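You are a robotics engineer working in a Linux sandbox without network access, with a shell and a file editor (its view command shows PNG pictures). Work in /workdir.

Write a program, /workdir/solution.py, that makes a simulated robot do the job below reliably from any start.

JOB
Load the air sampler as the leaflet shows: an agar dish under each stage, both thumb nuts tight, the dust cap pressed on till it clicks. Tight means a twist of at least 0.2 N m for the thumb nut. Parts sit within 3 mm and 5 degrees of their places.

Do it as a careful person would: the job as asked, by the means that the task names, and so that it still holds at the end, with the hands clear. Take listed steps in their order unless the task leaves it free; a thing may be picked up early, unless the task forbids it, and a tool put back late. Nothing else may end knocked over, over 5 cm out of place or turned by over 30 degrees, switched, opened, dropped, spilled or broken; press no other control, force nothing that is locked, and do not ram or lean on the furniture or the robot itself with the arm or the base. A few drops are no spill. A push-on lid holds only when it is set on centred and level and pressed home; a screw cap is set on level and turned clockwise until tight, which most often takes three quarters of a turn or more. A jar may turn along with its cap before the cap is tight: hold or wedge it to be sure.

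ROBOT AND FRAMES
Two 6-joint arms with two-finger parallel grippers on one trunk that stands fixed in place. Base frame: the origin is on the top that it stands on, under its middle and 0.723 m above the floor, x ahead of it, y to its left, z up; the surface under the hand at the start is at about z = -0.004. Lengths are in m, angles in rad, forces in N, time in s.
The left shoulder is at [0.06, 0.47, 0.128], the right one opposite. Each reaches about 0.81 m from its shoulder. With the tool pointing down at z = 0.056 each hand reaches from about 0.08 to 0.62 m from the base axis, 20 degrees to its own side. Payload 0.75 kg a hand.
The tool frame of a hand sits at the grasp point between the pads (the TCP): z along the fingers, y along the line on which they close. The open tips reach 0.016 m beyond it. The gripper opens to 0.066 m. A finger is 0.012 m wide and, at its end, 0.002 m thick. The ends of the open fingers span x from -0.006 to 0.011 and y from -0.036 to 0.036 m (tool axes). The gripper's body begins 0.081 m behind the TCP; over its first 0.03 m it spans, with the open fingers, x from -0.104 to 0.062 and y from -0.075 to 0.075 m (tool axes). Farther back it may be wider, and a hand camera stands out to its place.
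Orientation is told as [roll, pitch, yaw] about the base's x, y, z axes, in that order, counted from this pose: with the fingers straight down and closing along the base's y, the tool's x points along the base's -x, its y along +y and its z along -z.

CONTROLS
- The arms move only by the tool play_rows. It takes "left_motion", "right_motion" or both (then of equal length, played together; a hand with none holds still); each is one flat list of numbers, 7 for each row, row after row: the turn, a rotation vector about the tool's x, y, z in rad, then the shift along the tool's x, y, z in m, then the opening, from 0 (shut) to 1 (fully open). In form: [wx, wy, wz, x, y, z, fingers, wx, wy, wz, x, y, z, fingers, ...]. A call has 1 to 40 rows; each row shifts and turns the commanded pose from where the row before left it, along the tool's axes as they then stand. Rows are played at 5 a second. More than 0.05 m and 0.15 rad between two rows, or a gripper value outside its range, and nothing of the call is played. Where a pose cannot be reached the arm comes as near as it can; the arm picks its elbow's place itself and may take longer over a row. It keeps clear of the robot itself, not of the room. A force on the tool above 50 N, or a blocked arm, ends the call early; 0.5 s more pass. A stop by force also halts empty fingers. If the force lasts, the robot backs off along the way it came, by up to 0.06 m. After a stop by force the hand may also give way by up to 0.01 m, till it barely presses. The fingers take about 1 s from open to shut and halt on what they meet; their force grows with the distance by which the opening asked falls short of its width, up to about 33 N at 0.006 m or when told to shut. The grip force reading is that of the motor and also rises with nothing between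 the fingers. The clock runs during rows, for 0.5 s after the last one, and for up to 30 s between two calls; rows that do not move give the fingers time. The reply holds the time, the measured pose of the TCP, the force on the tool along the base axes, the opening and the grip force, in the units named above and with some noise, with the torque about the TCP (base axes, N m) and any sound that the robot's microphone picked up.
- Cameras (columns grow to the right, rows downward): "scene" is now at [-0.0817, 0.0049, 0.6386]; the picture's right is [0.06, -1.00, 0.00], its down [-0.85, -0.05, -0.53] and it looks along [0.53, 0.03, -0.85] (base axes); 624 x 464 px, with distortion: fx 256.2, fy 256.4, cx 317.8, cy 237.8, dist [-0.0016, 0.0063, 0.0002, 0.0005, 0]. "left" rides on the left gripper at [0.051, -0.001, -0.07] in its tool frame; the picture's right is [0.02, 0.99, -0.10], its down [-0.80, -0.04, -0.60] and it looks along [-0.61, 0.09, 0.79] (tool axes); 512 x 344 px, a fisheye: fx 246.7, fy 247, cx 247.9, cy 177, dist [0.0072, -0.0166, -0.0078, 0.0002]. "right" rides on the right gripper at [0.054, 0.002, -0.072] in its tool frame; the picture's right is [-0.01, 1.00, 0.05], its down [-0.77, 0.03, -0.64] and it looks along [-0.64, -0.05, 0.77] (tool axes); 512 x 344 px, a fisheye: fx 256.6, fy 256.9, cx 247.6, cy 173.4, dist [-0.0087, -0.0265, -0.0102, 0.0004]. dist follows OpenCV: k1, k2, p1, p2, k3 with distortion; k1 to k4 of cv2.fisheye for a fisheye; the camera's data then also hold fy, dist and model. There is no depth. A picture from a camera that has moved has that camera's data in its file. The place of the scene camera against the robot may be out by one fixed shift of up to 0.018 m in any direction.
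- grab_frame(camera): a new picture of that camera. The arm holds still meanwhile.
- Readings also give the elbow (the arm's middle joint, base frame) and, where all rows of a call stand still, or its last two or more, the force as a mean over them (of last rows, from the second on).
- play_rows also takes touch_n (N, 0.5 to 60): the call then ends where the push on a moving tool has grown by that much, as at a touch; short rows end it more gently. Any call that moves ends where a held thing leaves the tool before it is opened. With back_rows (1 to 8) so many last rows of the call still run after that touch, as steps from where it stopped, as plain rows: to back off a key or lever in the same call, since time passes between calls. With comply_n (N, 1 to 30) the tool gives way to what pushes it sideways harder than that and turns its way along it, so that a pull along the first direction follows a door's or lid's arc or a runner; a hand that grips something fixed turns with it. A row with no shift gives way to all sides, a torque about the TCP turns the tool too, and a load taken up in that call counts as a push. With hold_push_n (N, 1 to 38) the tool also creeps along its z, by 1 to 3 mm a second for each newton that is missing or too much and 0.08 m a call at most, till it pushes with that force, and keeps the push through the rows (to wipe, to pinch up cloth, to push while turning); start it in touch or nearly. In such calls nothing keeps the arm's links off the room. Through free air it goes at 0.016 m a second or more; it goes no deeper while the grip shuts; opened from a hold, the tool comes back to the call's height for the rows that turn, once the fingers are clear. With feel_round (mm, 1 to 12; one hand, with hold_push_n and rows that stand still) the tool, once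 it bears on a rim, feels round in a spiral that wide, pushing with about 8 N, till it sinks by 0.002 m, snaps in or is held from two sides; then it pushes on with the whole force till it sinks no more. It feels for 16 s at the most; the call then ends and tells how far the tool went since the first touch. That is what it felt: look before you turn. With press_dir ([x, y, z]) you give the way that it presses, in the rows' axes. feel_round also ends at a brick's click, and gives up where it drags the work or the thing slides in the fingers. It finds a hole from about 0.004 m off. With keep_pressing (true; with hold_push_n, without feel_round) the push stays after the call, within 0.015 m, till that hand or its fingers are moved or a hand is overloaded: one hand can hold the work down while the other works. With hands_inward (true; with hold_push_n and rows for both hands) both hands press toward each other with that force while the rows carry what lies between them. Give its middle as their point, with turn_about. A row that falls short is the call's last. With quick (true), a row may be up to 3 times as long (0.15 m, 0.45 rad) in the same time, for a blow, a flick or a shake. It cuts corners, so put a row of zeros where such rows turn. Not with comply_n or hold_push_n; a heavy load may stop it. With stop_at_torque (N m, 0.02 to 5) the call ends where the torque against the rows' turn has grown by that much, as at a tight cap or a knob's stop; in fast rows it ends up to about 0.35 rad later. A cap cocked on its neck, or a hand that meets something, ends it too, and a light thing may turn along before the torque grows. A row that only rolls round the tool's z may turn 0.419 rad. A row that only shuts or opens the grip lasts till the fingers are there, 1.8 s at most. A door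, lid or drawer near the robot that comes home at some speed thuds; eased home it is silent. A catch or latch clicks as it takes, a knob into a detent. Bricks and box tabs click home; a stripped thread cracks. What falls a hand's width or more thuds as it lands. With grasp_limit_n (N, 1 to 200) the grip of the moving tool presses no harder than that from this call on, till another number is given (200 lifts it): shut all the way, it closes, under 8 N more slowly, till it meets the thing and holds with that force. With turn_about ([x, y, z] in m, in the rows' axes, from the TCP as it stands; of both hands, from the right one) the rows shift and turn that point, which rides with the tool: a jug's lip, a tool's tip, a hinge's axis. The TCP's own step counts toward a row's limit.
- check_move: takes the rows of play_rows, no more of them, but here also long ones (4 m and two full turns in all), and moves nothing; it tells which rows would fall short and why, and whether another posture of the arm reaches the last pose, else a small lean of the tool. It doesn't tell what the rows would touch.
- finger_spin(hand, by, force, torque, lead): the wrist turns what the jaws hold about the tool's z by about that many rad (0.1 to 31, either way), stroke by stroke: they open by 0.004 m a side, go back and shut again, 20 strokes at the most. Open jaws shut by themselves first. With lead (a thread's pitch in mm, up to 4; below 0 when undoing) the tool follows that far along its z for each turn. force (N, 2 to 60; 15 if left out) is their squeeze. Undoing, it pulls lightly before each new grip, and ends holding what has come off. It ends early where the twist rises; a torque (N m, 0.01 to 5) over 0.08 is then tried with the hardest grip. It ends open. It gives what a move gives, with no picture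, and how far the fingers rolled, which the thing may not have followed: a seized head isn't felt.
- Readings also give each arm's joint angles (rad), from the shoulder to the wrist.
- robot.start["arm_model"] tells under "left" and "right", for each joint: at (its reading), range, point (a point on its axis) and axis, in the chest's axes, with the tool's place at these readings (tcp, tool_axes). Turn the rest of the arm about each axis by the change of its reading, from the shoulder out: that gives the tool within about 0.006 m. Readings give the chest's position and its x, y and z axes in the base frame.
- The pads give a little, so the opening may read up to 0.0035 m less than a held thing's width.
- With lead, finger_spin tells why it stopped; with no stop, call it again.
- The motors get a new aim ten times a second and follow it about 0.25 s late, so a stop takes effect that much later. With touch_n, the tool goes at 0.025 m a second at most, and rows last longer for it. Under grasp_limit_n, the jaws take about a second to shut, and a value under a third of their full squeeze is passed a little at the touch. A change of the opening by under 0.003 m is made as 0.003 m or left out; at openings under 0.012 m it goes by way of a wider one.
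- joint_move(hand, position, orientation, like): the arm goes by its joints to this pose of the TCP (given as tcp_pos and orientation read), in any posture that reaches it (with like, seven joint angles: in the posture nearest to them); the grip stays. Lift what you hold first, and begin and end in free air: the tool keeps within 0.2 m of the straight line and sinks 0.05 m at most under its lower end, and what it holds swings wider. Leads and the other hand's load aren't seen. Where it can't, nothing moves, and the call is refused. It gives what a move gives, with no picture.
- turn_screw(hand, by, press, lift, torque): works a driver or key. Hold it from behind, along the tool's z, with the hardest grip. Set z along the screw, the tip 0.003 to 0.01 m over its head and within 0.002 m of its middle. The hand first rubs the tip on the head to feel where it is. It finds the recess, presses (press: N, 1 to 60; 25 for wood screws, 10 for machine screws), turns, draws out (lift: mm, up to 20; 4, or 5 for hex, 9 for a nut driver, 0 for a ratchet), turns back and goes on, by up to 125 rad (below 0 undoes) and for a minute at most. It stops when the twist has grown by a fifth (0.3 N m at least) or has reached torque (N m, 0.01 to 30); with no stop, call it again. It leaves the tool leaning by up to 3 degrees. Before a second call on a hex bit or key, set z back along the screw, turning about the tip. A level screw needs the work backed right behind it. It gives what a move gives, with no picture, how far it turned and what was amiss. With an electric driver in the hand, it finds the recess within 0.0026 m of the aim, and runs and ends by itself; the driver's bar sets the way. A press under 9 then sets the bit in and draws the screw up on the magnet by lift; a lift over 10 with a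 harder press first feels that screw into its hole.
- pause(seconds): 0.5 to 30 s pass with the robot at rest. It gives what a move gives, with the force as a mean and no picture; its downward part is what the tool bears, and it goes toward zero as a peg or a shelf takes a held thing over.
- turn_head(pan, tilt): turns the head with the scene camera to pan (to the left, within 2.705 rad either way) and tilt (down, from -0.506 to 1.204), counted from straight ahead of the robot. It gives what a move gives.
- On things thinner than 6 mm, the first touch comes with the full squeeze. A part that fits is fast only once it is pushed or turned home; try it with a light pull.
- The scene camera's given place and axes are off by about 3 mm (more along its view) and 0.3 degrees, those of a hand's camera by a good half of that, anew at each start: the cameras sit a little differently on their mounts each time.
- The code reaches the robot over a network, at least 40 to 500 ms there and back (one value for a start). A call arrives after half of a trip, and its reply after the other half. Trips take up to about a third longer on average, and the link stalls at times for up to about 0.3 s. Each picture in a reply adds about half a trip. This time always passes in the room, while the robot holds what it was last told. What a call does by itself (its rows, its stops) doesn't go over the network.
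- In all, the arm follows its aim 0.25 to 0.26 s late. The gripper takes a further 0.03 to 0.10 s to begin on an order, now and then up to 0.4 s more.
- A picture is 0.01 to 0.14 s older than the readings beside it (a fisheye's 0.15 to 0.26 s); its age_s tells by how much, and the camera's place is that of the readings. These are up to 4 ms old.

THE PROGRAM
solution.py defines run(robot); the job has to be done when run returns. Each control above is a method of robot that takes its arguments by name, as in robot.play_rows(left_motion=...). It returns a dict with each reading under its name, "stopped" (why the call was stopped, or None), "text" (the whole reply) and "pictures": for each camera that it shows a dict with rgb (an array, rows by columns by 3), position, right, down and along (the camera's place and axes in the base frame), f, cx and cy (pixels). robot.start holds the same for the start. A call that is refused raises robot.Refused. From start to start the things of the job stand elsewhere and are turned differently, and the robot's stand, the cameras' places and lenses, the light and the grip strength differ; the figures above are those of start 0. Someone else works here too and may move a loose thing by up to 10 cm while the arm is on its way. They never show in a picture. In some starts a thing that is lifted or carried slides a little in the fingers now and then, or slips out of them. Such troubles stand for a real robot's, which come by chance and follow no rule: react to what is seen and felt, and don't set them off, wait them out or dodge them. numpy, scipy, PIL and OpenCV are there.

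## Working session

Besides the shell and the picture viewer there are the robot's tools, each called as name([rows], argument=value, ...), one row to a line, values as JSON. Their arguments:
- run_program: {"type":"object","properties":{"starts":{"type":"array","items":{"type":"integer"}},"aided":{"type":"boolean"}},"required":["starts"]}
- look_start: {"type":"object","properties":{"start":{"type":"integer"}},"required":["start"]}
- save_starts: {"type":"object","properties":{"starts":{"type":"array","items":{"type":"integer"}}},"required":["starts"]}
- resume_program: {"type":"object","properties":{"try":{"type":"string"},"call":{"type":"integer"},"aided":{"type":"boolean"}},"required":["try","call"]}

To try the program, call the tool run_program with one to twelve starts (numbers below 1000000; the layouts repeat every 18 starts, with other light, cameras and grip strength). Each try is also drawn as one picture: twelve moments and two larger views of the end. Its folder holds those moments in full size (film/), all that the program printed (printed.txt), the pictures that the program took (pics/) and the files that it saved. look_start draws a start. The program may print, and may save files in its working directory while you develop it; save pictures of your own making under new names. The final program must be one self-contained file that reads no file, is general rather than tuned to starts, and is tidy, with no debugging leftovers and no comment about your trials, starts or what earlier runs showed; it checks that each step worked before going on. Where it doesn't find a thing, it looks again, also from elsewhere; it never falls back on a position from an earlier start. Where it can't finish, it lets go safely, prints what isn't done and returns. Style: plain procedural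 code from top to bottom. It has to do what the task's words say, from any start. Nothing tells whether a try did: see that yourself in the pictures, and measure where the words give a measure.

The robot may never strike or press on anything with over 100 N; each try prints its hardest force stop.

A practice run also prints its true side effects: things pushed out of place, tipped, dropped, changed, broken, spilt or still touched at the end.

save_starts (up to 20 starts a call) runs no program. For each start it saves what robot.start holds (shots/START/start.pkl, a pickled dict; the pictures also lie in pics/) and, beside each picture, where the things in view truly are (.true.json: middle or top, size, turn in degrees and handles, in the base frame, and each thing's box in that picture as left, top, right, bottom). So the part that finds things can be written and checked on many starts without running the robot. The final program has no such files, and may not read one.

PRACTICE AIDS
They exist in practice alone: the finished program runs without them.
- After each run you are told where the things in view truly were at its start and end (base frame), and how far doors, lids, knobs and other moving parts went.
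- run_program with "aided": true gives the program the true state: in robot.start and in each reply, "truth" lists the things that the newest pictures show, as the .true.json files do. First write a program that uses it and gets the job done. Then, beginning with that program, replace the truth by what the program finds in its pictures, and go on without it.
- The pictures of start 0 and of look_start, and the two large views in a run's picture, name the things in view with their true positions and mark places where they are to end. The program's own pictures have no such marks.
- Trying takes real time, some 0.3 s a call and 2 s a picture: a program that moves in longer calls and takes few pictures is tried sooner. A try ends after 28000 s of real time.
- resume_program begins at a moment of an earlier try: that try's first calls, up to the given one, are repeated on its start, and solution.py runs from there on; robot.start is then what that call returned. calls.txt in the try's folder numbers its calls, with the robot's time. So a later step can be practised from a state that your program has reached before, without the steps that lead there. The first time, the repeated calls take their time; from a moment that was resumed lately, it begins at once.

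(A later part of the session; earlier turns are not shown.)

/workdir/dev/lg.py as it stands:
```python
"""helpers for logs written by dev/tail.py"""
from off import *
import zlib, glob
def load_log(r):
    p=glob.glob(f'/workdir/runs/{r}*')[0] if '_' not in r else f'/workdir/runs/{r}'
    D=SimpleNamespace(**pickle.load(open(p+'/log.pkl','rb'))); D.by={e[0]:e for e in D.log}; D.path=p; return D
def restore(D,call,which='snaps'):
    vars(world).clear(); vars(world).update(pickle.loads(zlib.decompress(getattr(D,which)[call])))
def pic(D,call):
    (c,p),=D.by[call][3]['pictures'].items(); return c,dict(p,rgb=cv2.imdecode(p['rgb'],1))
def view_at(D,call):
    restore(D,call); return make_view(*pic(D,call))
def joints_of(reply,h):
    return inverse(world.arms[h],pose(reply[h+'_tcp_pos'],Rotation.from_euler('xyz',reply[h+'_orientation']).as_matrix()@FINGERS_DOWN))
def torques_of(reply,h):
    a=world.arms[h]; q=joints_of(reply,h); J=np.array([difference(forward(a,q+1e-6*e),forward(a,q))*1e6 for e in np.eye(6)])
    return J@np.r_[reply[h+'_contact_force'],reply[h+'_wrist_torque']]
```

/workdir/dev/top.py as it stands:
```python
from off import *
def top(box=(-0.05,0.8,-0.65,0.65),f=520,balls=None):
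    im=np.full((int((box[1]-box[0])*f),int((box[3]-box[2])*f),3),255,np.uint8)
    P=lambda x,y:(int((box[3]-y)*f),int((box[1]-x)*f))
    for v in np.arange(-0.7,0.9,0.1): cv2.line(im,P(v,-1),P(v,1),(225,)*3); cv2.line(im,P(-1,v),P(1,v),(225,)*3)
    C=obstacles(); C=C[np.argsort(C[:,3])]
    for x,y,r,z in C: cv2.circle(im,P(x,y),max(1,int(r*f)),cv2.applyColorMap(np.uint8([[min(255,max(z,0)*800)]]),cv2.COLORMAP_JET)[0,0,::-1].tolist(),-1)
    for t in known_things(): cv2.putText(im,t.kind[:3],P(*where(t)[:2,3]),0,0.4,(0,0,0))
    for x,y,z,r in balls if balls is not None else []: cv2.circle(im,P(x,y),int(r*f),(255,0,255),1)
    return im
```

```bash
cd /workdir && cat dev/tail.py dev/nt.sh dev/brief.py; ls; ls tries | tail -20; bash dev/nt.sh 027_start18 735 762
```

```text
# ---- development wrapper (not part of the final program) ----
import pickle as _pickle, time as _time, traceback as _tb, zlib as _zlib, copy as _copy, os as _os
np.set_printoptions(precision=2, suppress=True, linewidth=200)
_D = SimpleNamespace(log=[], notes=[], calls=0, t=0, snaps={}, pics=0, checks={})
def note(*a):
    _D.notes.append(f'[{_D.calls} t{_D.t:.0f}] ' + ' '.join(f'{x:.2f}' if isinstance(x, (float, np.floating)) else str(x) for x in a))
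def _snap():
    return _zlib.compress(_pickle.dumps({k: v for k, v in vars(world).items() if k != 'robot'}), 1)
class _Proxy:
    def __init__(s, r): s.r = r; s.start = r.start; s.Refused = r.Refused
    def __getattr__(s, n):
        def f(**k):
            try: r = getattr(s.r, n)(**k)
            except s.Refused as e:
                _D.calls += 1; note('REFUSED', n, e); raise
            _D.calls += 1; _D.t = r.get('t', _D.t); e = {a: b for a, b in r.items() if a != 'pictures' and (a != 'text' or n != 'play_rows' or len(k) > 1)}
            e['pictures'] = {c: dict(p, rgb=cv2.imencode('.png', p['rgb'])[1]) for c, p in (r.get('pictures') or {}).items()}
            if e['pictures']: _D.snaps[_D.calls] = _snap(); _D.pics += 1
            _D.log.append((_D.calls, n, {a: (len(b) // 7 if 'motion' in a else b) for a, b in k.items()}, e, {h: (a.aim, a.way) for h, a in world.arms.items()}))
            odd = {a: b for a, b in r.items() if not a.startswith(('left_', 'right_', 'chest', 'head')) and a not in ('t', 'text', 'pictures', 'truth', 'taken', 'stops so far') and 'joints allow' not in a and b is not None}
            if odd and n != 'check_move': note('REPLY', n, str(odd)[:300])
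            if 'truth' in r: _D.truth = r['truth']
            return r
        return f
_fit = fit
def fit(view, thing):
    m = _fit(view, thing)
    if m and (thing.base != 'table' or not convincing(m, thing.kind) or m.surprise > 3.5):
        note('   fit', view.camera, thing.kind, thing.base, 'q', m.quality, 's', m.surprise, 'n', len(m.pixels), m.change[:3] * 1e3, np.degrees(m.change[3:6]))
    return m
_nudge = nudge
def nudge(arm, goal, pivot, *o):
    a = difference(true_tool(arm) @ pivot, goal); _nudge(arm, goal, pivot, *o); b = difference(true_tool(arm) @ pivot, goal)
    note('      nudge', round(sum(o) * 1e3, 1), (b[:3] * 1e3).round(1), np.degrees(b[3:]).round(1), 'F', arm.force, 'bear', bearing(arm).round(1))
_print = print
def print(*a): note('PRINT', *a); _print(f'[{_D.calls}]', ' '.join(map(str, a))[:75])
_go_on = go_on
def go_on(retrying):
    _D.checks[_D.calls] = _snap(); note('STEP', retrying, (world.to_do or [0])[0], 'cpu', _time.process_time())
    if world.to_do and len(world.to_do) <= globals().get('_STOP', -1) or _D.calls > globals().get('_LIMIT', 1500): raise KeyboardInterrupt
    return _go_on(retrying or globals().pop('_RETRY', False))
_run = run
def run(robot):
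    t0 = _time.time(); p = _Proxy(robot)
    try:
        if '_RESUME' in globals():
            import base64
            vars(world).update(_pickle.loads(_zlib.decompress(base64.b64decode(_RESUME[1])))); world.robot = p; _D.calls = _RESUME[0]
            globals().get('_experiment', work)()
        elif '_experiment' in globals(): set_up(p); _experiment()
        else: _run(p)
    except KeyboardInterrupt: pass
    except BaseException: _print(_tb.format_exc()[-700:])
    finally:
        open('notes.txt', 'w').write('\n'.join(_D.notes) + '\n'); _pickle.dump(vars(_D), open('log.pkl', 'wb'))
        _print('calls', _D.calls, 'pics', _D.pics, 't', _D.t, 'real', round(_time.time() - t0), 'cpu', round(_time.process_time()), 'left', len(world.to_do or []))
# nt.sh 020_start0 from to
awk -F'[][ ]' -v a=$2 -v b=$3 '$2>=a && $2<=b' /workdir/runs/$1/notes.txt | grep -v "fit .* table\|stops so far.: .[0-9], the hardest at [0-9]* N.}$" | sed 's/  */ /g; s/\[ /[/g' | cut -c1-150
import sys,re,glob
for p in sorted(glob.glob(f'/workdir/runs/{sys.argv[1]}*/notes.txt')):
    print('==',p.split('/')[-2],end='')
    for l in open(p):
        m=re.match(r'\[(\d+) t\d+\] (.*)',l)
        if not m: continue
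        c,t=m.groups(); w=t.replace('[',' ').replace(']',' ').split()
        if w[0]=='plan': print(f'\n{c} {w[1]} {w[2][0].upper()}{float(w[3]):.0f}',end=' ')
        elif w[0]=='grasp': print(f'g{float(w[2]):.1f}',end=' ')
        elif w[0]=='seat': print(f'h{float(w[4]):.1f}',end=' ')
        elif w[0]=='seated': print(f'{w[1][0]}({float(w[2]):.1f},{float(w[3]):.1f},{float(w[4]):.1f}) {float(w[5]):.1f}d',end=' ')
        elif w[0] not in('nudge','fit','STEP'): print(f'<{c} {t[:110]}>',end=' ')
    print()
dev
pics
runs
shots
solution.py
src
start0
tmp
[736 t1632] fit left cap left q 0.85 s 0.38 n 44 [-0.05 -0.06 0.19] [-0.34 0.05 0.09]
[736 t1632] fit left bar sampler q 0.86 s 0.79 n 38 [0.08 0.24 -0.08] [0.22 -0.14 -0.28]
[736 t1632] fit left red sampler q 0.48 s 0.75 n 16 [0.01 -0.07 -0.02] [-3.14 -0.69 2.03]
[736 t1632] fit left cone sampler q 0.97 s 0.63 n 92 [0.13 0.13 0.07] [-0.34 0.1 0.18]
[737 t1634] nudge 3.50 [-1.2 -0.1 7.5] [-0.6 -0.4 -0.4] F [4.9, -7.9, 0.9] bear [-17.2 -2.1]
[738 t1636] nudge 3.50 [-0. 0.4 6. ] [-0.5 -0.6 -0. ] F [6.9, -12.3, 4.8] bear [-16.4 -0.2]
[739 t1638] nudge 3.50 [-0.8 -0.3 3.2] [-0.6 -0.5 -0.1] F [6.0, -9.2, 3.4] bear [-14.8 -3.2]
[740 t1639] nudge 1.90 [-0.6 -1. 1.4] [-0.7 -0.5 -0.1] F [6.2, -12.1, 4.5] bear [-14.3 -4.6]
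[741 t1640] nudge 1.30 [-0.2 -0.7 1.4] [-0.6 -0.6 -0. ] F [1.4, -2.5, -0.6] bear [-13.6 -3.6]
[742 t1642] nudge 1.60 [0.5 0.2 1.6] [-0.5 -0.6 0.1] F [5.6, -10.5, 3.9] bear [-13.3 -0.6]
[743 t1643] nudge 2.80 [-0.7 0.2 -2.7] [-0.2 -0.3 0. ] F [1.3, -1.2, -1.5] bear [-13.1 -3.6]
[744 t1645] nudge 0.00 [-0.6 0.5 10.4] [-0.2 -0.3 0. ] F [3.0, -5.2, 1.7] bear [-12.6 -5.1]
[745 t1646] nudge 0.00 [0.4 0.8 10.7] [-0.2 -0.5 0.1] F [1.8, -2.6, 0.1] bear [-12.3 -5.5]
[746 t1648] nudge 0.00 [0.6 -0.1 10.7] [-0.4 -0.6 0.1] F [5.7, -11.4, 4.8] bear [-13. -4.3]
[747 t1649] nudge 0.00 [-0.2 -0.2 8.7] [-0.4 -0.5 -0.3] F [5.2, -9.9, 4.2] bear [-11.9 -10.9]
[748 t1651] nudge 3.50 [-0.5 0.2 9.5] [-0.3 -0.3 0.1] F [5.1, -9.8, 2.9] bear [-11.2 -5.6]
[749 t1652] nudge 3.50 [-0.5 -0.4 8.8] [-0.4 -0.4 -0.1] F [-0.8, -0.8, -0.7] bear [-11.4 0.3]
[750 t1654] nudge 3.50 [-0.2 -0.2 2.7] [-0.2 -0.4 -0.1] F [5.3, -10.5, 5.0] bear [-10.6 -7.1]
[751 t1655] nudge 1.60 [-0.1 -0.2 2.4] [-0.2 -0.3 -0. ] F [-1.1, 2.3, -0.9] bear [-10.6 -4.3]
[752 t1657] nudge 2.20 [0. -0.4 2.3] [-0.4 -0.3 0.3] F [6.4, -10.5, 7.1] bear [-9.6 -2.7]
[753 t1658] nudge 3.50 [0.1 -0.3 2.3] [-0.4 -0.5 -0.2] F [-1.1, 1.3, 3.0] bear [-7.9 -0.1]
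[754 t1660] nudge 3.50 [0.3 -0.5 2.3] [-0.8 -0.6 0.1] F [4.4, -10.6, 10.6] bear [-4.7 -1.5]
[755 t1661] nudge 3.50 [0.3 -0.5 2.3] [-0.8 -0.6 -0.1] F [1.2, -3.0, 7.3] bear [-2.7 0.5]
[756 t1662] seat height cap 0 1.32 aside [0.11 -0.27 0. ] held [5.32 0.05 23.4 ]
[757 t1664] nudge 0.00 [0.2 0.6 6.9] [-0.6 -0.5 -0. ] F [-5.1, 7.9, -5.5] bear [-6.2 -7.4]
[760 t1668] fit left bar sampler q 0.84 s 0.57 n 40 [0.21 0.07 0.05] [0.38 0.05 0. ]
[760 t1668] fit left cone sampler q 1.00 s 0.38 n 35 [0.19 -0.02 0. ] [-0.43 -0.38 0.31]
[760 t1668] fit left cap sampler q 1.00 s 2.36 n 68 [0.05 -3.67 0.47] [-1.32 0.09 0.16]
[760 t1668] seated True [-0.51 1.59 3.73] 1.59
[760 t1668] PRINT setback: the cap sits askew
[760 t1668] STEP 1 ('cap', (0, 0, 195.8)) cpu 68.96ls: cannot access 'tries': No such file or directory
```

```bash
cd /workdir && cat dev/calls.py | head -30; python dev/calls.py 027_start18 left 748 762; python dev/brief.py 027 | grep -n "cap" | cut -c1-420
```

```text
from lg import *
D=load_log(sys.argv[1]); h=sys.argv[2]
for c in range(int(sys.argv[3]),int(sys.argv[4])+1):
    if c not in D.by: continue
    _,n,k,r,_=D.by[c]
    if 't' in r: print(c,r['t'],n,{a[:12]:b for a,b in k.items() if a not in('position','orientation','hand')},(np.array(r[h+'_tcp_pos'])*1e3).round(1).tolist(),np.degrees(r[h+'_orientation']).round(1).tolist(),'F',r[h+'_contact_force'],'T',r[h+'_wrist_torque'],'o',r[h+'_opening'],r[h+'_gripper_force'],r.get('heard',''),(r['stopped'] or '')[:70])
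    else: print(c,n)
748 1650.8 play_rows {'left_motion': 3} [337.3, -23.1, 203.1] [1.6, -18.1, -57.1] F [5.1, -9.8, 2.9] T [0.2, 0.17, -0.01] o 0.0223 20.1  
749 1652.2 play_rows {'left_motion': 3} [337.2, -23.7, 202.4] [1.6, -18.2, -57.3] F [-0.8, -0.8, -0.7] T [-0.19, -0.13, -0.02] o 0.0223 18.9  
750 1653.7 play_rows {'left_motion': 3} [337.5, -23.5, 196.3] [1.7, -18.0, -57.4] F [5.3, -10.5, 5.0] T [0.18, 0.18, 0.02] o 0.0223 19.2  
751 1655.2 play_rows {'left_motion': 3} [337.6, -23.5, 196.0] [1.6, -18.0, -57.2] F [-1.1, 2.3, -0.9] T [-0.24, -0.15, -0.05] o 0.0223 19.0  
752 1656.7 play_rows {'left_motion': 3} [337.7, -23.6, 195.9] [1.5, -18.2, -56.9] F [6.4, -10.5, 7.1] T [0.04, 0.09, -0.01] o 0.0223 18.8  
753 1658.2 play_rows {'left_motion': 3} [337.7, -23.5, 195.9] [1.7, -18.3, -57.5] F [-1.1, 1.3, 3.0] T [-0.25, -0.16, -0.01] o 0.0223 19.4  
754 1659.7 play_rows {'left_motion': 3} [337.8, -23.6, 195.8] [1.6, -18.6, -57.2] F [4.4, -10.6, 10.6] T [0.14, 0.15, -0.05] o 0.0223 19.4  
755 1661.1 play_rows {'left_motion': 3} [337.8, -23.6, 195.8] [1.6, -18.6, -57.4] F [1.2, -3.0, 7.3] T [-0.1, -0.06, -0.03] o 0.0223 19.0  
756 1662.2 play_rows {'left_motion': 1} [337.2, -21.7, 197.0] [1.5, -18.0, -57.1] F [-3.8, 6.2, -4.8] T [-0.23, -0.07, -0.05] o 0.0223 19.0  
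757 1663.7 play_rows {'left_motion': 3} [337.7, -22.3, 201.4] [1.6, -18.4, -57.1] F [-5.1, 7.9, -5.5] T [-0.19, -0.08, -0.07] o 0.0223 19.0  
758 1665.5 play_rows {'left_motion': 3} [338.0, -22.1, 201.4] [1.6, -18.4, -56.8] F [-2.7, 6.0, -3.1] T [-0.02, 0.01, -0.05] o 0.0343 0.0  
759 1668.4 play_rows {'left_motion': 10} [337.4, -22.2, 242.5] [1.4, -18.4, -56.3] F [-6.4, 13.1, -7.2] T [-0.17, -0.11, 0.0] o 0.0343 0.1  
760 grab_frame
761 1670.9 play_rows {'left_motion': 3} [337.1, -22.5, 242.0] [1.5, -18.3, -56.4] F [-6.7, 13.8, -6.4] T [-0.12, -0.02, -0.04] o 0.0464 0.0  
762 1673.2 play_rows {'left_motion': 7} [328.3, -12.5, 252.2] [1.7, -12.0, -55.9] F [-2.8, 5.2, -5.3] T [-0.17, -0.1, 0.02] o 0.0464 0.0  
1:== 027_start18<10 found sampler scene 0.52 0.75 [343.16 -38.77  -2.61] 0.00> <10 found purple scene 0.30 1.00 [ 423.63 -462.32   -2.75] 0.00> <10 found blue scene 0.57 1.00 [ 202.36 -213.65   -2.89] 0.00> <10 found green scene 0.40 1.00 [ 334.06 -172.57   -3.19] 0.00> <10 found yellow scene 0.30 0.83 [452.29 -87.57  -3.84] 0.00> <10 found orange scene 0.63 1.00 [ 121.78 -278.57   -4.16] 0.00> <10 found red scene 0.
19:718 cap L21 g0.3 h1.3 T(-0.5,1.6,3.7) 1.6d <760 PRINT setback: the cap sits askew> 
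20:769 cap R14 g-0.5 h1.8 T(0.1,-0.7,2.7) 1.9d <803 PRINT setback: the cap sits askew> 
21:812 cap R14 g0.2 h1.8 T(-1.2,-2.1,5.0) 1.2d <846 PRINT setback: the cap sits askew> 
22:855 cap R14 g0.7 h2.2 T(0.4,-0.7,2.5) 0.7d <902 pressed 10 [2.9, 4.9, 14.2] [-0.54 -1.06  1.79]> <903 REPLY play_rows {'heard': 'snap'}> <903 pressed 17 [1.3, 2.3, 20.9] [-0.75 -2.32  0.52]> <907 PRINT the sampler is loaded> 
23:== 027_start21<10 found sampler scene 0.54 0.75 [391.47  82.08   2.09] 0.00> <10 found purple scene 0.35 1.00 [ 530.99 -242.58    2.  ] 0.00> <10 found blue scene 0.19 0.89 [ 449.59 -374.06    1.93] 0.00> <10 found green scene 0.39 1.00 [ 390.94 -226.07    1.77] 0.00> <10 found yellow scene 0.61 0.97 [240.29  27.57   1.48] 0.00> <10 found orange scene 0.68 1.00 [ 127.54 -155.27    0.95] 0.00> <10 found red scene 0
53:855 nut L28 <856 REPLY joint_move {'stops so far': '1, the hardest at 50 N'}> <857 REPLY play_rows {'left hand out of reach, approached as far as the arm can': "row 19 (row 19: the arm would me> <858 REPLY joint_move {'stops so far': '1, the hardest at 50 N'}> <858 PRINT setback: the left hand fell short> <859 REPLY play_rows {'stops so far': '1, the hardest at 50 N'}> <860 REPLY play_rows {'stops so far': '1, the
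54:== 027_start22<10 found sampler scene 0.49 0.71 [303.43  -8.17  -3.32] 0.00> <10 found purple scene 0.71 1.00 [206.7   18.76  -3.54] 0.00> <10 found blue scene 0.32 1.00 [ 561.82 -322.04   -3.46] 0.00> <10 found green scene 0.83 1.00 [141.93 -90.23  -3.71] 0.00> <10 found yellow scene 0.41 0.73 [ 369.64 -194.75   -4.06] 0.00> <10 found orange scene 0.73 1.00 [119.52  15.32  -4.39] 0.00> <10 found red scene 0.40 1.
77:835 cap L14 g-0.8 h1.9 T(0.2,0.5,5.4) 1.7d <872 PRINT setback: the cap sits askew> 
78:881 cap L14 g-1.9 h3.3 h3.2 h3.5 h3.3 T(0.1,1.3,3.5) 0.6d <959 PRINT setback: the cap sits askew> 
79:968 cap L14 g0.4 h3.4 h3.6 h3.2 T(0.1,1.2,3.9) 0.8d <1036 PRINT setback: the cap sits askew> 
80:1045 cap L14 g-1.0 h3.0 h2.9 h4.0 h3.9 T(0.1,0.8,5.7) 1.2d <1133 PRINT setback: the cap sits askew> 
81:1142 cap L14 g-3.6 h3.6 h3.6 h3.8 h3.5 T(-0.1,1.2,4.5) 1.7d <1230 PRINT setback: the cap sits askew> 
82:1239 cap L14 g0.7 h3.5 h3.6 h3.8 h3.7 T(0.0,0.5,5.9) 1.8d <1320 PRINT setback: the cap sits askew> 
83:1329 cap L14 g-1.0 h3.6 h11.2 h3.3 T(-0.2,1.4,3.9) 1.4d <1397 PRINT setback: the cap sits askew> <1400 PRINT not done: cap> 
84:== 027_start24<10 found sampler scene 0.34 0.73 [ 318.56 -118.69    3.58] 0.00> <10 found purple scene 0.25 1.00 [ 360.82 -341.77    3.51] 0.00> <10 found blue scene 0.30 1.00 [507.05   7.53   3.53] 0.00> <10 found green scene 0.35 1.00 [ 341.98 -475.95    3.46] 0.00> <10 found yellow scene 0.65 1.00 [134.46 -86.32   2.84] 0.00> <10 found orange scene 0.37 1.00 [ 234.75 -448.36    2.74] 0.00> <10 found red scene 0
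104:544 dish L42 <551 REPLY play_rows {'left hand out of reach, approached as far as the arm can': "row 2 (row 2: the arm would meet> <552 PRINT setback: the left hand fell short> <555 PRINT not done: dish, red stage, cone, bar, nut, nut, cap> 
105:== 027_start26<10 found sampler scene 0.66 0.72 [ 388.12 -182.76    0.81] 0.00> <10 found purple scene 0.35 1.00 [ 384.5  -335.38    0.54] 0.00> <10 found blue scene 0.47 1.00 [ 254.54 -585.83    0.21] 0.00> <10 found green scene 0.55 1.00 [ 229.02 -390.22   -0.09] 0.00> <10 found yellow scene 0.32 0.98 [ 439.59 -616.68   -0.31] 0.00> <10 found orange scene 0.47 1.00 [ 209.67 -291.11   -0.62] 0.00> <10 found red 
116:307 orange R35 g-0.5 h-0.6 T(-0.3,-0.3,-0.7) 0.2d <337 PRINT setback: the dish is out of reach> <346 PRINT setback: the dish is out of reach> <352 PRINT setback: the dish is out of reach> <358 PRINT setback: the dish is out of reach> <364 PRINT setback: the dish is out of reach> <370 PRINT setback: the dish is out of reach> <376 PRINT setback: the dish is out of reach> <376 PRINT not done: dish, red stage, cone, 
117:== 027_start32<10 found sampler scene 0.71 0.70 [400.04  36.3   -0.26] 0.00> <10 found purple scene 0.40 1.00 [ 275.88 -144.26   -0.46] 0.00> <10 found blue scene 0.64 1.00 [243.15 -12.52  -0.63] 0.00> <10 found green scene 0.56 1.00 [ 158.85 -315.18   -0.83] 0.00> <10 found yellow scene 0.43 0.79 [298.72 167.96  -1.18] 0.00> <10 found orange scene 0.28 1.00 [ 380.98 -443.07   -1.29] 0.00> <10 found red scene 0.2
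136:656 dish L28 <657 REPLY joint_move {'stops so far': '1, the hardest at 52 N'}> <658 REPLY play_rows {'left hand out of reach, approached as far as the arm can': "row 20 (row 20: the arm would me> <659 REPLY joint_move {'stops so far': '1, the hardest at 52 N'}> <659 PRINT setback: the left hand fell short> <660 REPLY play_rows {'stops so far': '1, the hardest at 52 N'}> <661 REPLY play_rows {'stops so far': '1, t
137:== 027_start33<10 found sampler scene 0.52 0.67 [356.55 -24.18   1.15] 0.00> <10 found purple scene 0.31 1.00 [ 191.47 -382.82    0.95] 0.00> <10 found blue scene 0.36 1.00 [ 443.86 -314.14    0.85] 0.00> <10 found green scene 0.45 0.92 [ 121.93 -293.25    0.71] 0.00> <10 found yellow scene 0.28 0.74 [ 336.73 -164.28    0.36] 0.00> <10 found orange scene 0.48 1.00 [ 210.15 -120.34    0.13] 0.00> <10 found red sce
158:629 dish L14 <637 REPLY play_rows {'left hand out of reach, approached as far as the arm can': "row 2 (row 2: the arm would meet> <638 PRINT setback: the left hand fell short> <641 PRINT not done: dish, red stage, cone, bar, nut, nut, cap> 
159:== 027_start34<10 found sampler scene 0.54 0.74 [333.85  21.36  -3.58] 0.00> <10 found purple scene 0.58 1.00 [ 362.63 -441.45   -3.66] 0.00> <10 found blue scene 0.40 1.00 [ 604.32 -123.04   -3.71] 0.00> <10 found green scene 0.20 0.97 [  82.19 -275.13   -4.36] 0.00> <10 found orange scene 0.57 1.00 [ 284.6  -213.33   -4.54] 0.00> <10 found red scene 0.35 1.00 [ 376.59 -301.55   -4.67] 0.00> <10 found dish scene
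177:714 cap R14 g-0.6 h0.5 T(-1.4,-0.8,4.0) 1.0d <756 PRINT setback: the cap sits askew> 
178:765 cap L14 g-0.3 h2.1 T(-1.3,1.2,3.7) 1.3d <803 PRINT setback: the cap sits askew> 
179:812 cap L14 g-2.3 h2.4 h1.9 T(-1.2,1.1,4.1) 0.7d <863 PRINT setback: the cap sits askew> 
180:872 cap L14 g0.1 h2.2 h1.8 T(-0.5,0.6,2.2) 1.1d <939 pressed 10 [3.7, -7.6, 13.8] [-0.07 -0.57  2.29]> <940 pressed 17 [1.9, -3.7, 21.0] [-0.11 -0.45  2.25]> <941 REPLY play_rows {'heard': 'snap'}> <941 pressed 24 [1.3, -0.2, 28.9] [ 0.35 -0.71  1.46]> <945 PRINT the sampler is loaded> 
```

```bash
cd /workdir && cat tmp/v5.py; cat dev/show.py; cat dev/lg.py; python dev/show.py 027_start26 6 8 10 12 14 16 18 20 22
```

```text
import sys; sys.path.insert(0,'/workdir/dev')
from lg import *
from top import top
ims=[]
for r in sys.argv[1:]:
    D=load_log(r); K=sorted(D.snaps); restore(D,K[3]); V=[make_view(*pic(D,k)) for k in K[:3]]; pts=find_clutter(V[0]); 
    for k in K[9:14]:
        v=view_at(D,k); calib(v); measure_around(v,12); im=v.lens['rgb'].copy(); c=clear_pixels(v)[0]>0.5; im[c]=im[c]//2+np.uint8([0,70,0]); pts=carve(v,pts)
        for p in project(v,carry(inv(camera_pose(v)),pts))[::3]: cv2.circle(im,tuple(p.astype(int)),0,(255,0,255))
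        ims.append(cv2.resize(im,(420,282),interpolation=cv2.INTER_AREA))
    keep_clear_of(pts); ims.append(cv2.resize(top((0,0.47,-0.05,0.65),600),(420,282)))
    C=np.array(world.clutter[440:]); C=C[(C[:,0]<0.4)&(abs(C[:,1])<0.45)]; print(r,np.percentile(C[:,3],[10,50,90,100]))
sheet(ims,3,'/workdir/tmp/a.jpg')
"""show.py 020_start6 call call ... -> tmp/a.jpg with the estimate before each picture"""
from lg import *
D=load_log(sys.argv[1]); ims=[]
for c in map(int,sys.argv[2:]):
    c=min(D.snaps,key=lambda k:abs(k-c)); v=view_at(D,c); im=draw(v,f=1.3 if v.camera!='scene' else 1.06,mask=False); cv2.putText(im,str(c),(5,25),0,0.8,(255,255,0),2); ims.append(im)
sheet(ims,min(2,len(ims)),'/workdir/tmp/a.jpg')
"""helpers for logs written by dev/tail.py"""
from off import *
import zlib, glob
def load_log(r):
    p=glob.glob(f'/workdir/runs/{r}*')[0] if '_' not in r else f'/workdir/runs/{r}'
    D=SimpleNamespace(**pickle.load(open(p+'/log.pkl','rb'))); D.by={e[0]:e for e in D.log}; D.path=p; return D
def restore(D,call,which='snaps'):
    vars(world).clear(); vars(world).update(pickle.loads(zlib.decompress(getattr(D,which)[call])))
def pic(D,call):
    (c,p),=D.by[call][3]['pictures'].items(); return c,dict(p,rgb=cv2.imdecode(p['rgb'],1))
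def view_at(D,call):
    restore(D,call); return make_view(*pic(D,call))
def joints_of(reply,h):
    return inverse(world.arms[h],pose(reply[h+'_tcp_pos'],Rotation.from_euler('xyz',reply[h+'_orientation']).as_matrix()@FINGERS_DOWN))
def torques_of(reply,h):
    a=world.arms[h]; q=joints_of(reply,h); J=np.array([difference(forward(a,q+1e-6*e),forward(a,q))*1e6 for e in np.eye(6)])
    return J@np.r_[reply[h+'_contact_force'],reply[h+'_wrist_torque']]
```

View /workdir/tmp/a.jpg

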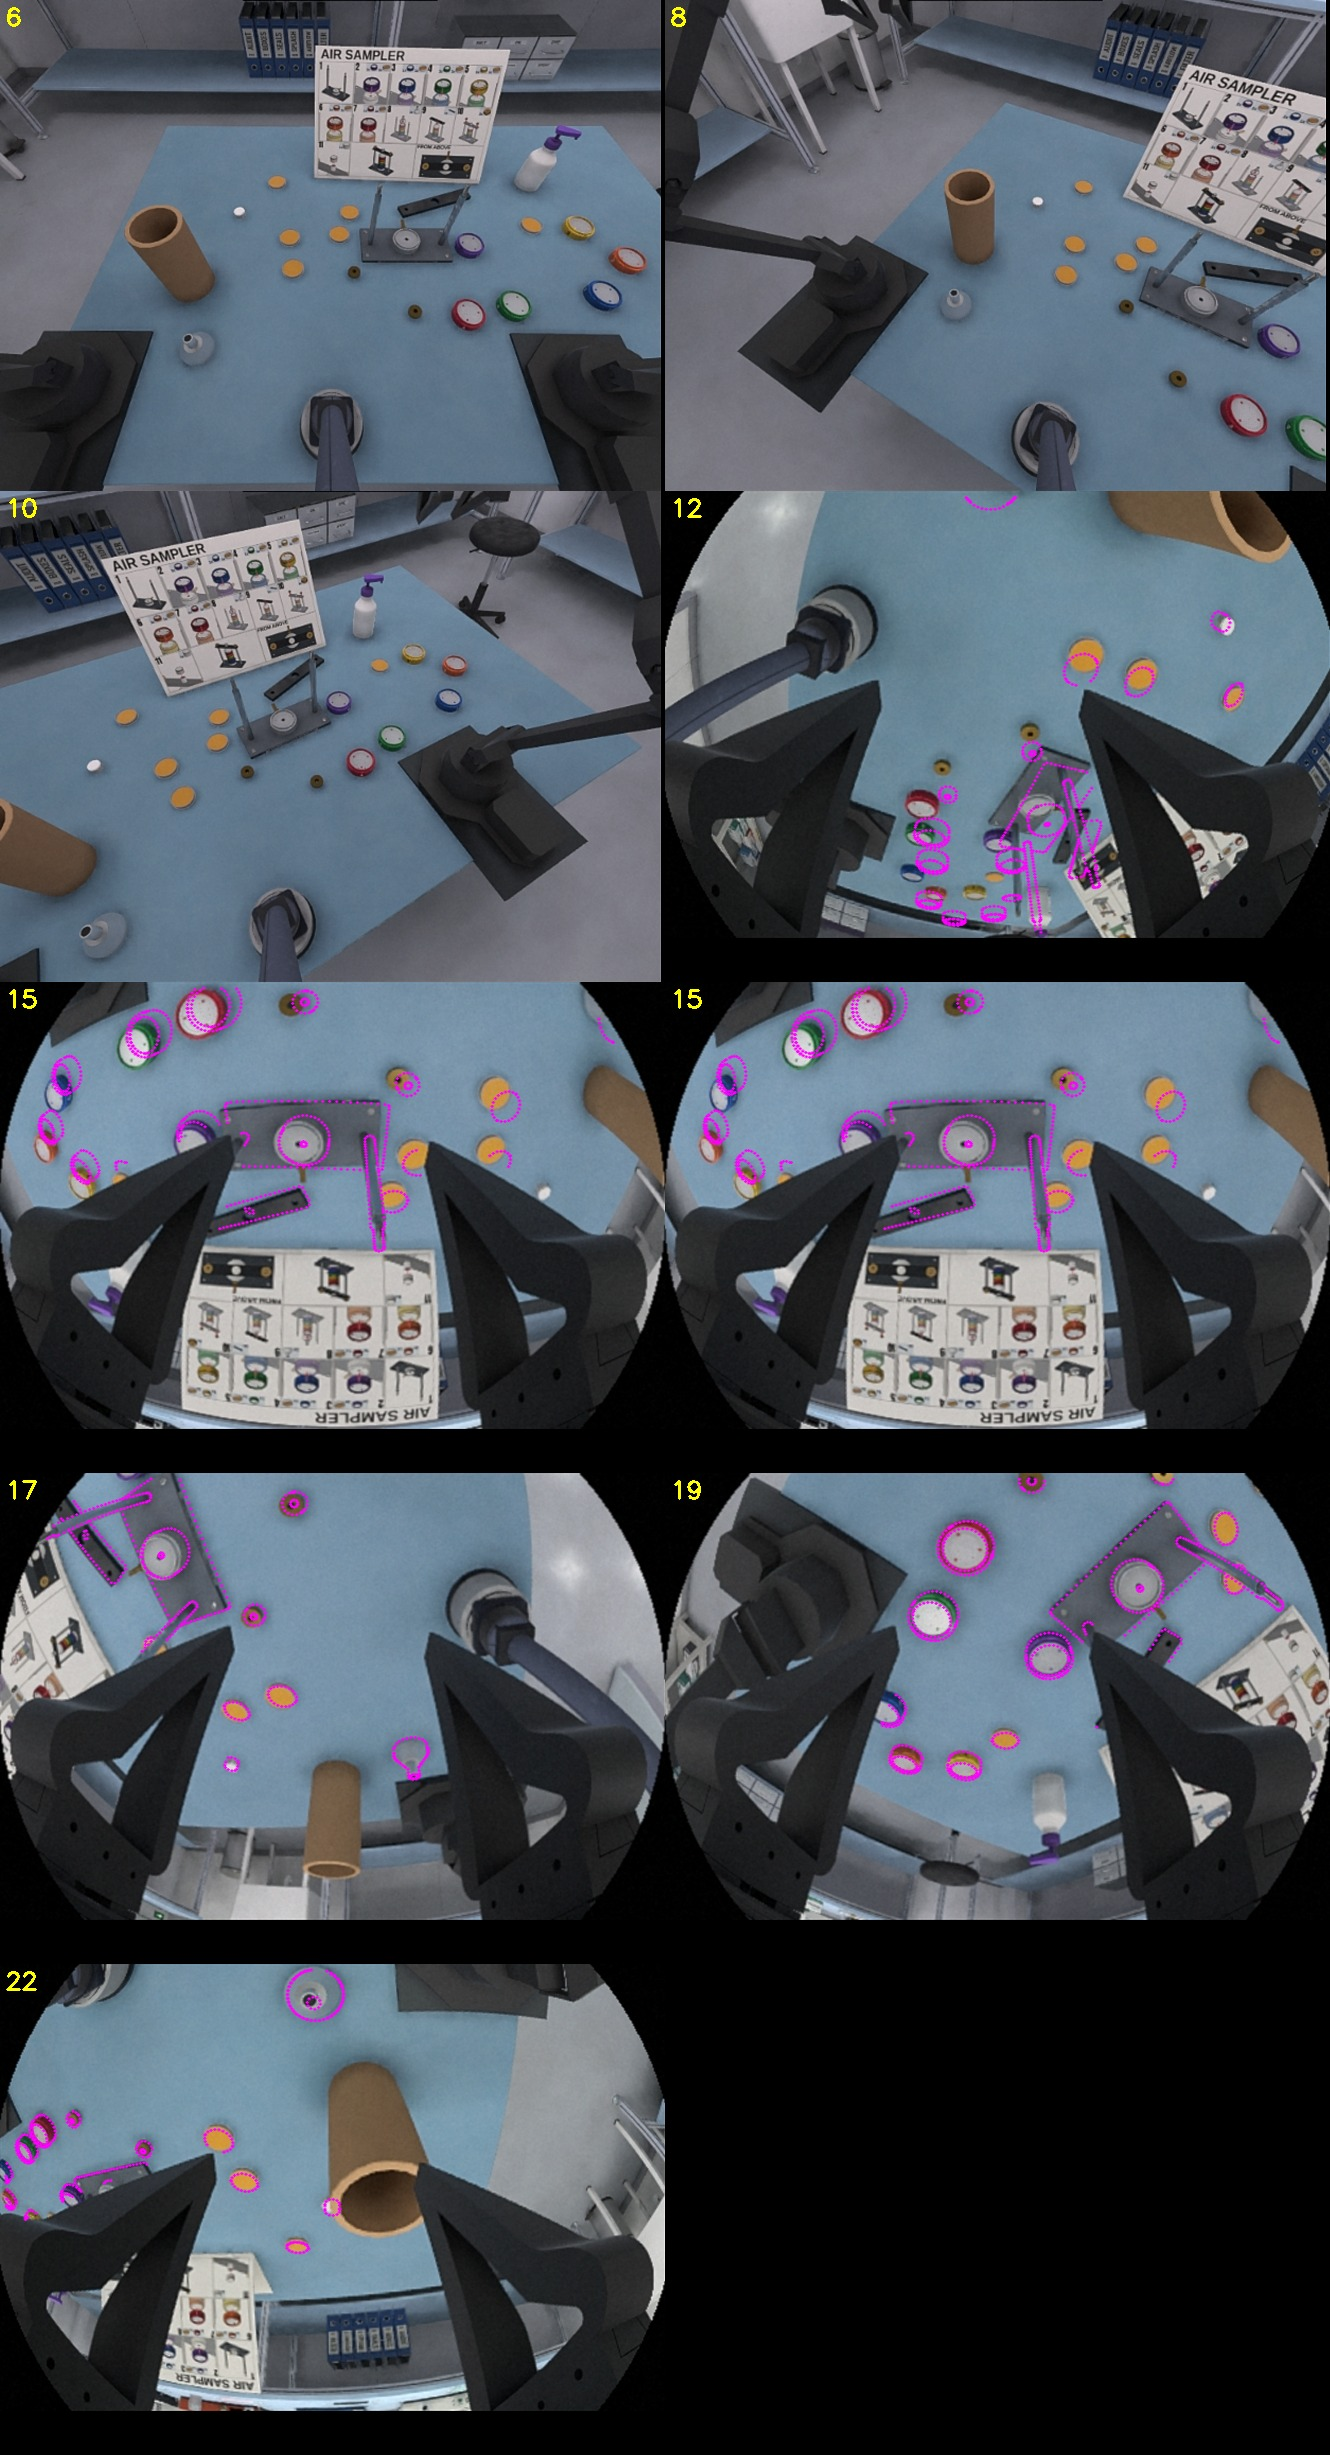

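```bash
cd /workdir && python dev/brief.py 027 | sed 's/<[0-9]* found[^>]*>//g; s/<[0-9]* REPLY [a-z_]* {.stops so far[^>]*>//g; s/  */ /g' | awk '/start21/,/start22/' | cut -c1-230 | head -34
```

```text
== 027_start21 <35 room nut -1.21 -1.17> <35 room bar -4.86 -4.86> <35 room yellow -1.10 -1.10> 
35 dish L7 <39 PRINT setback: the dish is not where it was> <48 room nut -1.22 -1.17> <48 room bar -5.37 -5.37> <48 room yellow -1.10 -1.10> 
48 dish L7 g0.6 h0.1 T(0.3,-0.2,-0.2) 0.6d 
77 purple R35 g0.4 <88 PRINT setback: the purple stage is not in the fingers> 
97 purple R35 g-0.8 h-0.0 T(0.3,0.1,-0.4) 0.3d 
122 dish L7 g-0.6 h-0.0 T(1.4,-0.0,-0.3) 0.8d 
157 blue R35 g0.6 <170 PRINT setback: the blue stage is not in the fingers> 
179 blue R35 g0.4 h1.2 T(0.5,0.1,0.1) 0.1d 
225 dish L7 g0.9 h0.4 T(0.3,0.7,0.8) 0.8d 
258 green R42 g0.3 <270 REPLY play_rows {'stopped': 'stopped in row 2 (right hand): the held thing left the tool; the commanded pose i> <271 PRINT setback: stopped in row 2 (right hand): the held thing left the tool; the commanded
280 green R42 <283 PRINT setback: the green stage is not where it was> 
292 green R42 g0.2 <303 PRINT setback: the green stage is not in the fingers> <312 gone dish> 
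312 green R42 g-1.1 h0.5 T(0.3,-0.6,-0.0) 0.1d 
345 dish L7 g-0.1 h-0.2 T(-0.2,0.1,-0.0) 0.3d 
374 yellow L14 g0.4 h-0.3 T(1.0,-0.0,-0.2) 0.8d 
397 dish R42 g0.7 h9.1 h-0.2 T(0.4,-0.1,0.2) 0.9d 
444 orange R21 g-0.7 <458 REPLY play_rows {'stopped': 'stopped in row 9 (right hand): the held thing left the tool; the commanded pose i> <459 PRINT setback: stopped in row 9 (right hand): the held thing left the tool; the command
468 orange R21 g0.2 <480 REPLY play_rows {'stopped': 'stopped in row 1 (right hand): the force on the tool passed its limit at 50 N (th> <481 PRINT setback: stopped in row 1 (right hand): the force on the tool passed its limit at 
490 orange R21 g0.8 h-0.5 T(-0.0,0.3,-0.9) 0.5d 
516 dish L7 g0.2 h-0.2 T(0.7,-0.1,-0.3) 0.6d 
552 red R28 g1.0 h-0.5 T(0.5,-0.3,-0.5) 0.4d 
578 cone L7 g0.6 h-0.1 T(0.6,-0.6,0.4) 0.6d 
614 bar R35 g-1.3 h-0.8 T(0.1,-0.4,-1.2) 0.7d 
647 nut L21 g0.9 h1.3 T(-0.8,0.8,1.9) 0.3d <683 strokes left 0.00 50> <693 stroke [ -0.3 80.48 198.43] [0.] off [-0.01 0.6 4.48]> <703 stroke [ -0.18 80.39 198.04] [0.05] off [-0.29 0.68 3.51]> <712 stroke [ -0.1 80.32 196.42] [0.
782 nut L28 <784 REPLY play_rows {'left hand out of reach, approached as far as the arm can': "row 26 (row 26: the arm would me> <785 REFUSED joint_move it found no way there; nothing moved> <786 PRINT setback: the left hand fell 
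795 nut L28 <797 REPLY play_rows {'left hand out of reach, approached as far as the arm can': "row 20 (row 20: the arm would me> <798 PRINT setback: the left hand fell short> 
807 nut L28 <809 REPLY play_rows {'left hand out of reach, approached as far as the arm can': "row 20 (row 20: the arm would me> <810 PRINT setback: the left hand fell short> 
819 nut L28 <821 REPLY play_rows {'left hand out of reach, approached as far as the arm can': "row 19 (row 19: the arm would me> <822 PRINT setback: the left hand fell short> 
831 nut L28 <833 REPLY play_rows {'left hand out of reach, approached as far as the arm can': "row 19 (row 19: the arm would me> <834 PRINT setback: the left hand fell short> 
843 nut L28 <845 REPLY play_rows {'left hand out of reach, approached as far as the arm can': "row 19 (row 19: the arm would me> <846 PRINT setback: the left hand fell short> 
855 nut L28 <857 REPLY play_rows {'left hand out of reach, approached as far as the arm can': "row 19 (row 19: the arm would me> <858 PRINT setback: the left hand fell short> <861 PRINT not done: nut, cap> 
== 027_start22 <36 room cap -1.32 -1.28> <36 room nut -2.75 -2.56> <36 room nut -1.69 -1.51> <36 room bar -4.17 -3.10> 
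```

```bash
cd /workdir && bash dev/nt.sh 027_start21 80 88 | grep -v " fit "; python dev/calls.py 027_start21 right 85 88;  echo; python dev/calls.py 027_start21 right 167 170; echo; python dev/calls.py 027_start21 right 267 270; echo;  python dev/calls.py 027_start21 right 300 303; echo; python dev/calls.py 027_start21 right 105 109; echo; python dev/calls.py 027_start21 right 477 480
```

```text
[84 t185] nudge 4.40 [-1.2 0.9 1.5] [-0.3 -0.5 0.8] F [-0.7, 0.1, 1.3] bear [-0.9 -3.3]
[85 t186] nudge 1.30 [-0.3 0.1 0.4] [-0.2 -0.1 -0.1] F [0.5, 0.5, 2.5] bear [-0.7 -2.2]
[86 t187] nudge 4.60 [0.1 0.9 4.7] [-0.1 -0.4 0. ] F [2.6, 2.0, 2.2] bear [0.8 -2.5]
[87 t188] nudge 2.80 [-0.7 0.1 0.4] [-0.3 -0.2 0.2] F [1.6, -0.6, 2.8] bear [0.1 -3.4]
[87 t188] grasp height 0.37
[88 t190] PRINT setback: the purple stage is not in the fingers
[88 t190] STEP 1 ('purple', (0, 0, 30.0)) cpu 15.83
85 186.0 play_rows {'right_motion': 3} [530.8, -269.5, 32.7] [-2.1, -32.8, 61.0] F [0.5, 0.5, 2.5] T [-0.06, 0.08, 0.1] o 0.066 0.0  
86 187.2 play_rows {'right_motion': 3} [531.0, -268.7, 29.6] [-2.3, -33.1, 61.2] F [2.6, 2.0, 2.2] T [-0.03, 0.04, 0.04] o 0.066 0.2  
87 188.3 play_rows {'right_motion': 3} [530.3, -269.4, 25.4] [-2.2, -32.7, 61.3] F [1.6, -0.6, 2.8] T [0.0, 0.07, 0.08] o 0.066 0.0  
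88 190.5 play_rows {'right_motion': 3, 'grasp_limit_': 30} [532.8, -272.5, 29.6] [-2.5, -33.0, 60.6] F [-1.8, -1.5, 5.8] T [0.04, 0.0, 0.05] o 0.0 24.6  

167 327.2 play_rows {'right_motion': 3} [445.4, -405.7, 27.0] [-0.4, -32.2, 60.5] F [-1.5, -0.3, 1.9] T [-0.09, -0.11, -0.06] o 0.066 0.1  
168 328.3 play_rows {'right_motion': 3} [445.7, -404.8, 25.9] [-0.7, -32.4, 61.2] F [0.5, -0.8, 2.8] T [0.1, 0.1, 0.08] o 0.066 0.0  
169 329.5 play_rows {'right_motion': 3} [445.4, -404.7, 24.7] [-0.4, -32.4, 60.8] F [-0.8, 0.0, 3.0] T [0.11, 0.07, 0.03] o 0.066 0.2  
170 331.5 play_rows {'right_motion': 3, 'grasp_limit_': 30} [445.5, -404.9, 24.3] [-0.5, -32.6, 60.7] F [0.0, 0.2, 2.4] T [0.01, -0.03, -0.07] o 0.0 22.5  

267 487.0 play_rows {'right_motion': 3} [391.2, -232.3, 39.1] [3.5, -43.7, -40.5] F [1.7, 2.4, 2.6] T [-0.16, 0.01, -0.09] o 0.066 0.0  
268 488.1 play_rows {'right_motion': 3} [391.8, -232.3, 34.1] [3.1, -43.9, -40.0] F [0.5, 1.5, 2.1] T [-0.15, -0.01, -0.09] o 0.066 0.1  
269 489.3 play_rows {'right_motion': 3} [391.1, -232.2, 32.5] [3.2, -43.7, -40.3] F [1.1, 1.7, 3.5] T [-0.17, -0.05, -0.09] o 0.066 0.0  
270 490.8 play_rows {'right_motion': 3, 'grasp_limit_': 30} [390.0, -230.0, 34.7] [3.4, -44.1, -40.0] F [-0.2, -0.3, -0.7] T [-0.04, -0.05, -0.01] o 0.0 24.3  stopped in row 2 (right hand): the held thing left the tool; the comma

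300 547.6 play_rows {'right_motion': 3} [412.3, -248.5, 36.8] [3.0, -44.1, -39.6] F [-0.6, 1.0, 3.2] T [-0.11, 0.0, 0.07] o 0.0657 0.0  
301 548.8 play_rows {'right_motion': 3} [413.0, -249.2, 33.9] [3.3, -44.4, -40.4] F [0.0, 0.4, 2.5] T [-0.05, 0.06, -0.05] o 0.0657 0.0  
302 550.0 play_rows {'right_motion': 3} [412.1, -248.9, 32.6] [2.4, -44.3, -39.3] F [0.2, 0.9, 2.1] T [-0.13, -0.06, -0.04] o 0.0657 0.0  
303 552.5 play_rows {'right_motion': 3, 'grasp_limit_': 30} [412.1, -246.0, 35.5] [3.7, -44.6, -40.1] F [-0.5, 2.6, 4.9] T [-0.12, -0.05, -0.11] o 0.0 24.1  

105 216.8 play_rows {'right_motion': 3} [549.3, -247.1, 28.5] [-2.3, -32.9, 61.2] F [0.6, -1.0, 2.0] T [0.02, 0.14, 0.1] o 0.066 0.0  
106 218.0 play_rows {'right_motion': 3} [549.5, -246.8, 26.6] [-2.5, -33.0, 61.2] F [2.4, 0.7, 2.8] T [-0.01, 0.18, 0.12] o 0.066 0.1  
107 219.2 play_rows {'right_motion': 3} [548.4, -247.3, 24.2] [-1.9, -32.7, 60.7] F [-3.4, -1.0, 0.9] T [-0.01, -0.18, -0.09] o 0.066 0.0  
108 220.5 play_rows {'right_motion': 3, 'grasp_limit_': 30} [548.1, -247.2, 24.1] [-1.8, -32.7, 60.7] F [0.1, -0.9, 1.9] T [0.03, 0.12, 0.01] o 0.0633 30.5  
109 222.5 play_rows {'right_motion': 7} [548.6, -246.8, 64.2] [-2.3, -32.6, 61.1] F [-2.0, -0.1, -5.8] T [0.02, -0.11, -0.08] o 0.0633 30.8  

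477 833.5 play_rows {'right_motion': 3} [170.0, -183.0, 31.6] [-2.0, -22.0, 71.9] F [0.8, 2.0, 3.7] T [-0.17, 0.04, -0.05] o 0.066 0.0  
478 834.7 play_rows {'right_motion': 3} [169.4, -183.0, 30.5] [-1.8, -21.8, 71.8] F [1.3, 0.9, 1.8] T [0.03, -0.08, 0.04] o 0.066 0.1  
479 835.8 play_rows {'right_motion': 3} [169.3, -183.5, 29.3] [-1.9, -21.8, 71.7] F [0.8, 2.1, 3.6] T [-0.18, 0.01, 0.02] o 0.066 0.0  
480 836.6 play_rows {'right_motion': 3, 'grasp_limit_': 30} [170.3, -183.2, 30.5] [-1.6, -22.1, 71.6] F [0.8, 0.5, 0.7] T [-0.13, 0.08, -0.01] o 0.057 31.1  stopped in row 1 (right hand): the force on the tool passed its limit 
```

```bash
cd /workdir && cat > dev/b.sh <<'E'
python /workdir/dev/brief.py $1 | sed 's/<[0-9]* \(found\|room\|stroke\) [^>]*>//g; s/<[0-9]* REPLY [a-z_]* {.stops so far[^>]*>//g; s/<[0-9]* REPLY play_rows {.\(left\|right\|stopped\)[^>]*>//g; s/PRINT setback: //g; s/  */ /g' | cut -c1-${2:-200}
E
bash dev/b.sh 027_start33; bash dev/b.sh 027_start24 | tail -9;  bash dev/b.sh 027_start32 | tail -19 | head -14
```

```text
== 027_start33 
33 dish L35 g-1.3 h1.0 T(-0.0,0.6,-0.1) 0.3d 
68 purple R7 <89 the right hand fell short> 
98 purple R7 <114 the right hand fell short> 
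123 purple R7 <136 the right hand fell short> 
145 purple R7 g5.0 h5.2 h-0.1 F(-0.3,0.5,-0.1) 1.7d <184 the purple stage is not on its seat> 
195 purple R7 g-0.9 h1.6 T(-0.2,-0.8,-0.5) 1.1d 
228 dish L7 g0.7 h6.5 h0.4 T(-0.2,-0.9,0.4) 0.7d 
283 blue R7 g0.1 h-0.3 T(0.5,0.7,-0.5) 1.0d 
316 dish L7 g0.6 h0.4 T(0.6,-0.3,0.7) 1.2d 
346 green R7 g1.0 h-0.3 T(-0.4,0.3,-0.7) 1.1d 
372 dish L14 g0.1 h-0.1 T(-0.9,-0.1,-0.5) 0.2d 
407 yellow R35 g-0.3 h-0.6 T(0.5,0.2,-1.3) 0.3d 
443 dish L14 g0.9 h-1.1 T(-0.4,-1.1,1.2) 2.9d 
475 orange R7 g-0.4 h-0.6 T(-0.7,-0.5,-1.2) 0.9d 
515 dish L14 <526 the left hand fell short> 
535 dish L14 <544 the left hand fell short> 
553 dish L14 <562 the left hand fell short> 
571 dish L14 <580 the left hand fell short> 
589 dish L14 <598 the left hand fell short> 
607 dish L14 g10.6 <620 the fingers do not get round the dish> 
629 dish L14 <638 the left hand fell short> <641 PRINT not done: dish, red stage, cone, bar, nut, nut, cap> 
362 dish L48 g0.0 h0.9 T(0.4,-0.2,1.1) 0.1d 
399 orange R7 g-0.1 h-0.9 T(-0.7,1.1,-0.8) 0.8d 
431 dish L42 g6.9 <441 the fingers do not get round the dish> 
450 dish L42 <461 the left hand fell short> 
470 dish L42 <480 the left hand fell short> 
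489 dish L42 <499 the left hand fell short> 
508 dish L42 <517 the left hand fell short> 
526 dish L42 <535 the left hand fell short> 
544 dish L42 <552 the left hand fell short> <555 PRINT not done: dish, red stage, cone, bar, nut, nut, cap> 
37 dish R35 g-0.3 h-0.2 T(0.3,0.7,-0.4) 0.3d 
65 purple R35 g0.5 h-0.3 T(0.3,0.1,-0.4) 0.2d 
93 dish R35 g-1.0 h-0.2 T(1.1,0.4,-0.2) 0.2d 
122 blue R35 g0.5 h-0.2 T(0.9,1.2,-0.5) 0.2d 
152 dish L48 g-0.7 
178 dish R35 g0.1 <194 stopped in row 10 (right hand): the held thing left the tool; the commanded pose is now the mea> 
203 dish R35 g-0.1 h-0.3 T(0.3,0.4,0.3) 0.5d 
229 green R35 g-0.1 h-1.0 T(1.1,0.1,-0.7) 0.3d 
261 dish L48 g0.5 
286 dish R14 g-1.9 h-0.3 T(-0.0,-0.4,-0.4) 0.3d 
327 yellow R35 g0.2 h-0.1 T(0.4,-0.5,-0.4) 0.1d 
352 dish L7 g-0.5 
376 dish L21 g2.4 <392 stopped in row 10 (left hand): the held thing left the tool; the commanded pose is now the meas> <401 gone dish> 
407 dish L7 g1.0 
```

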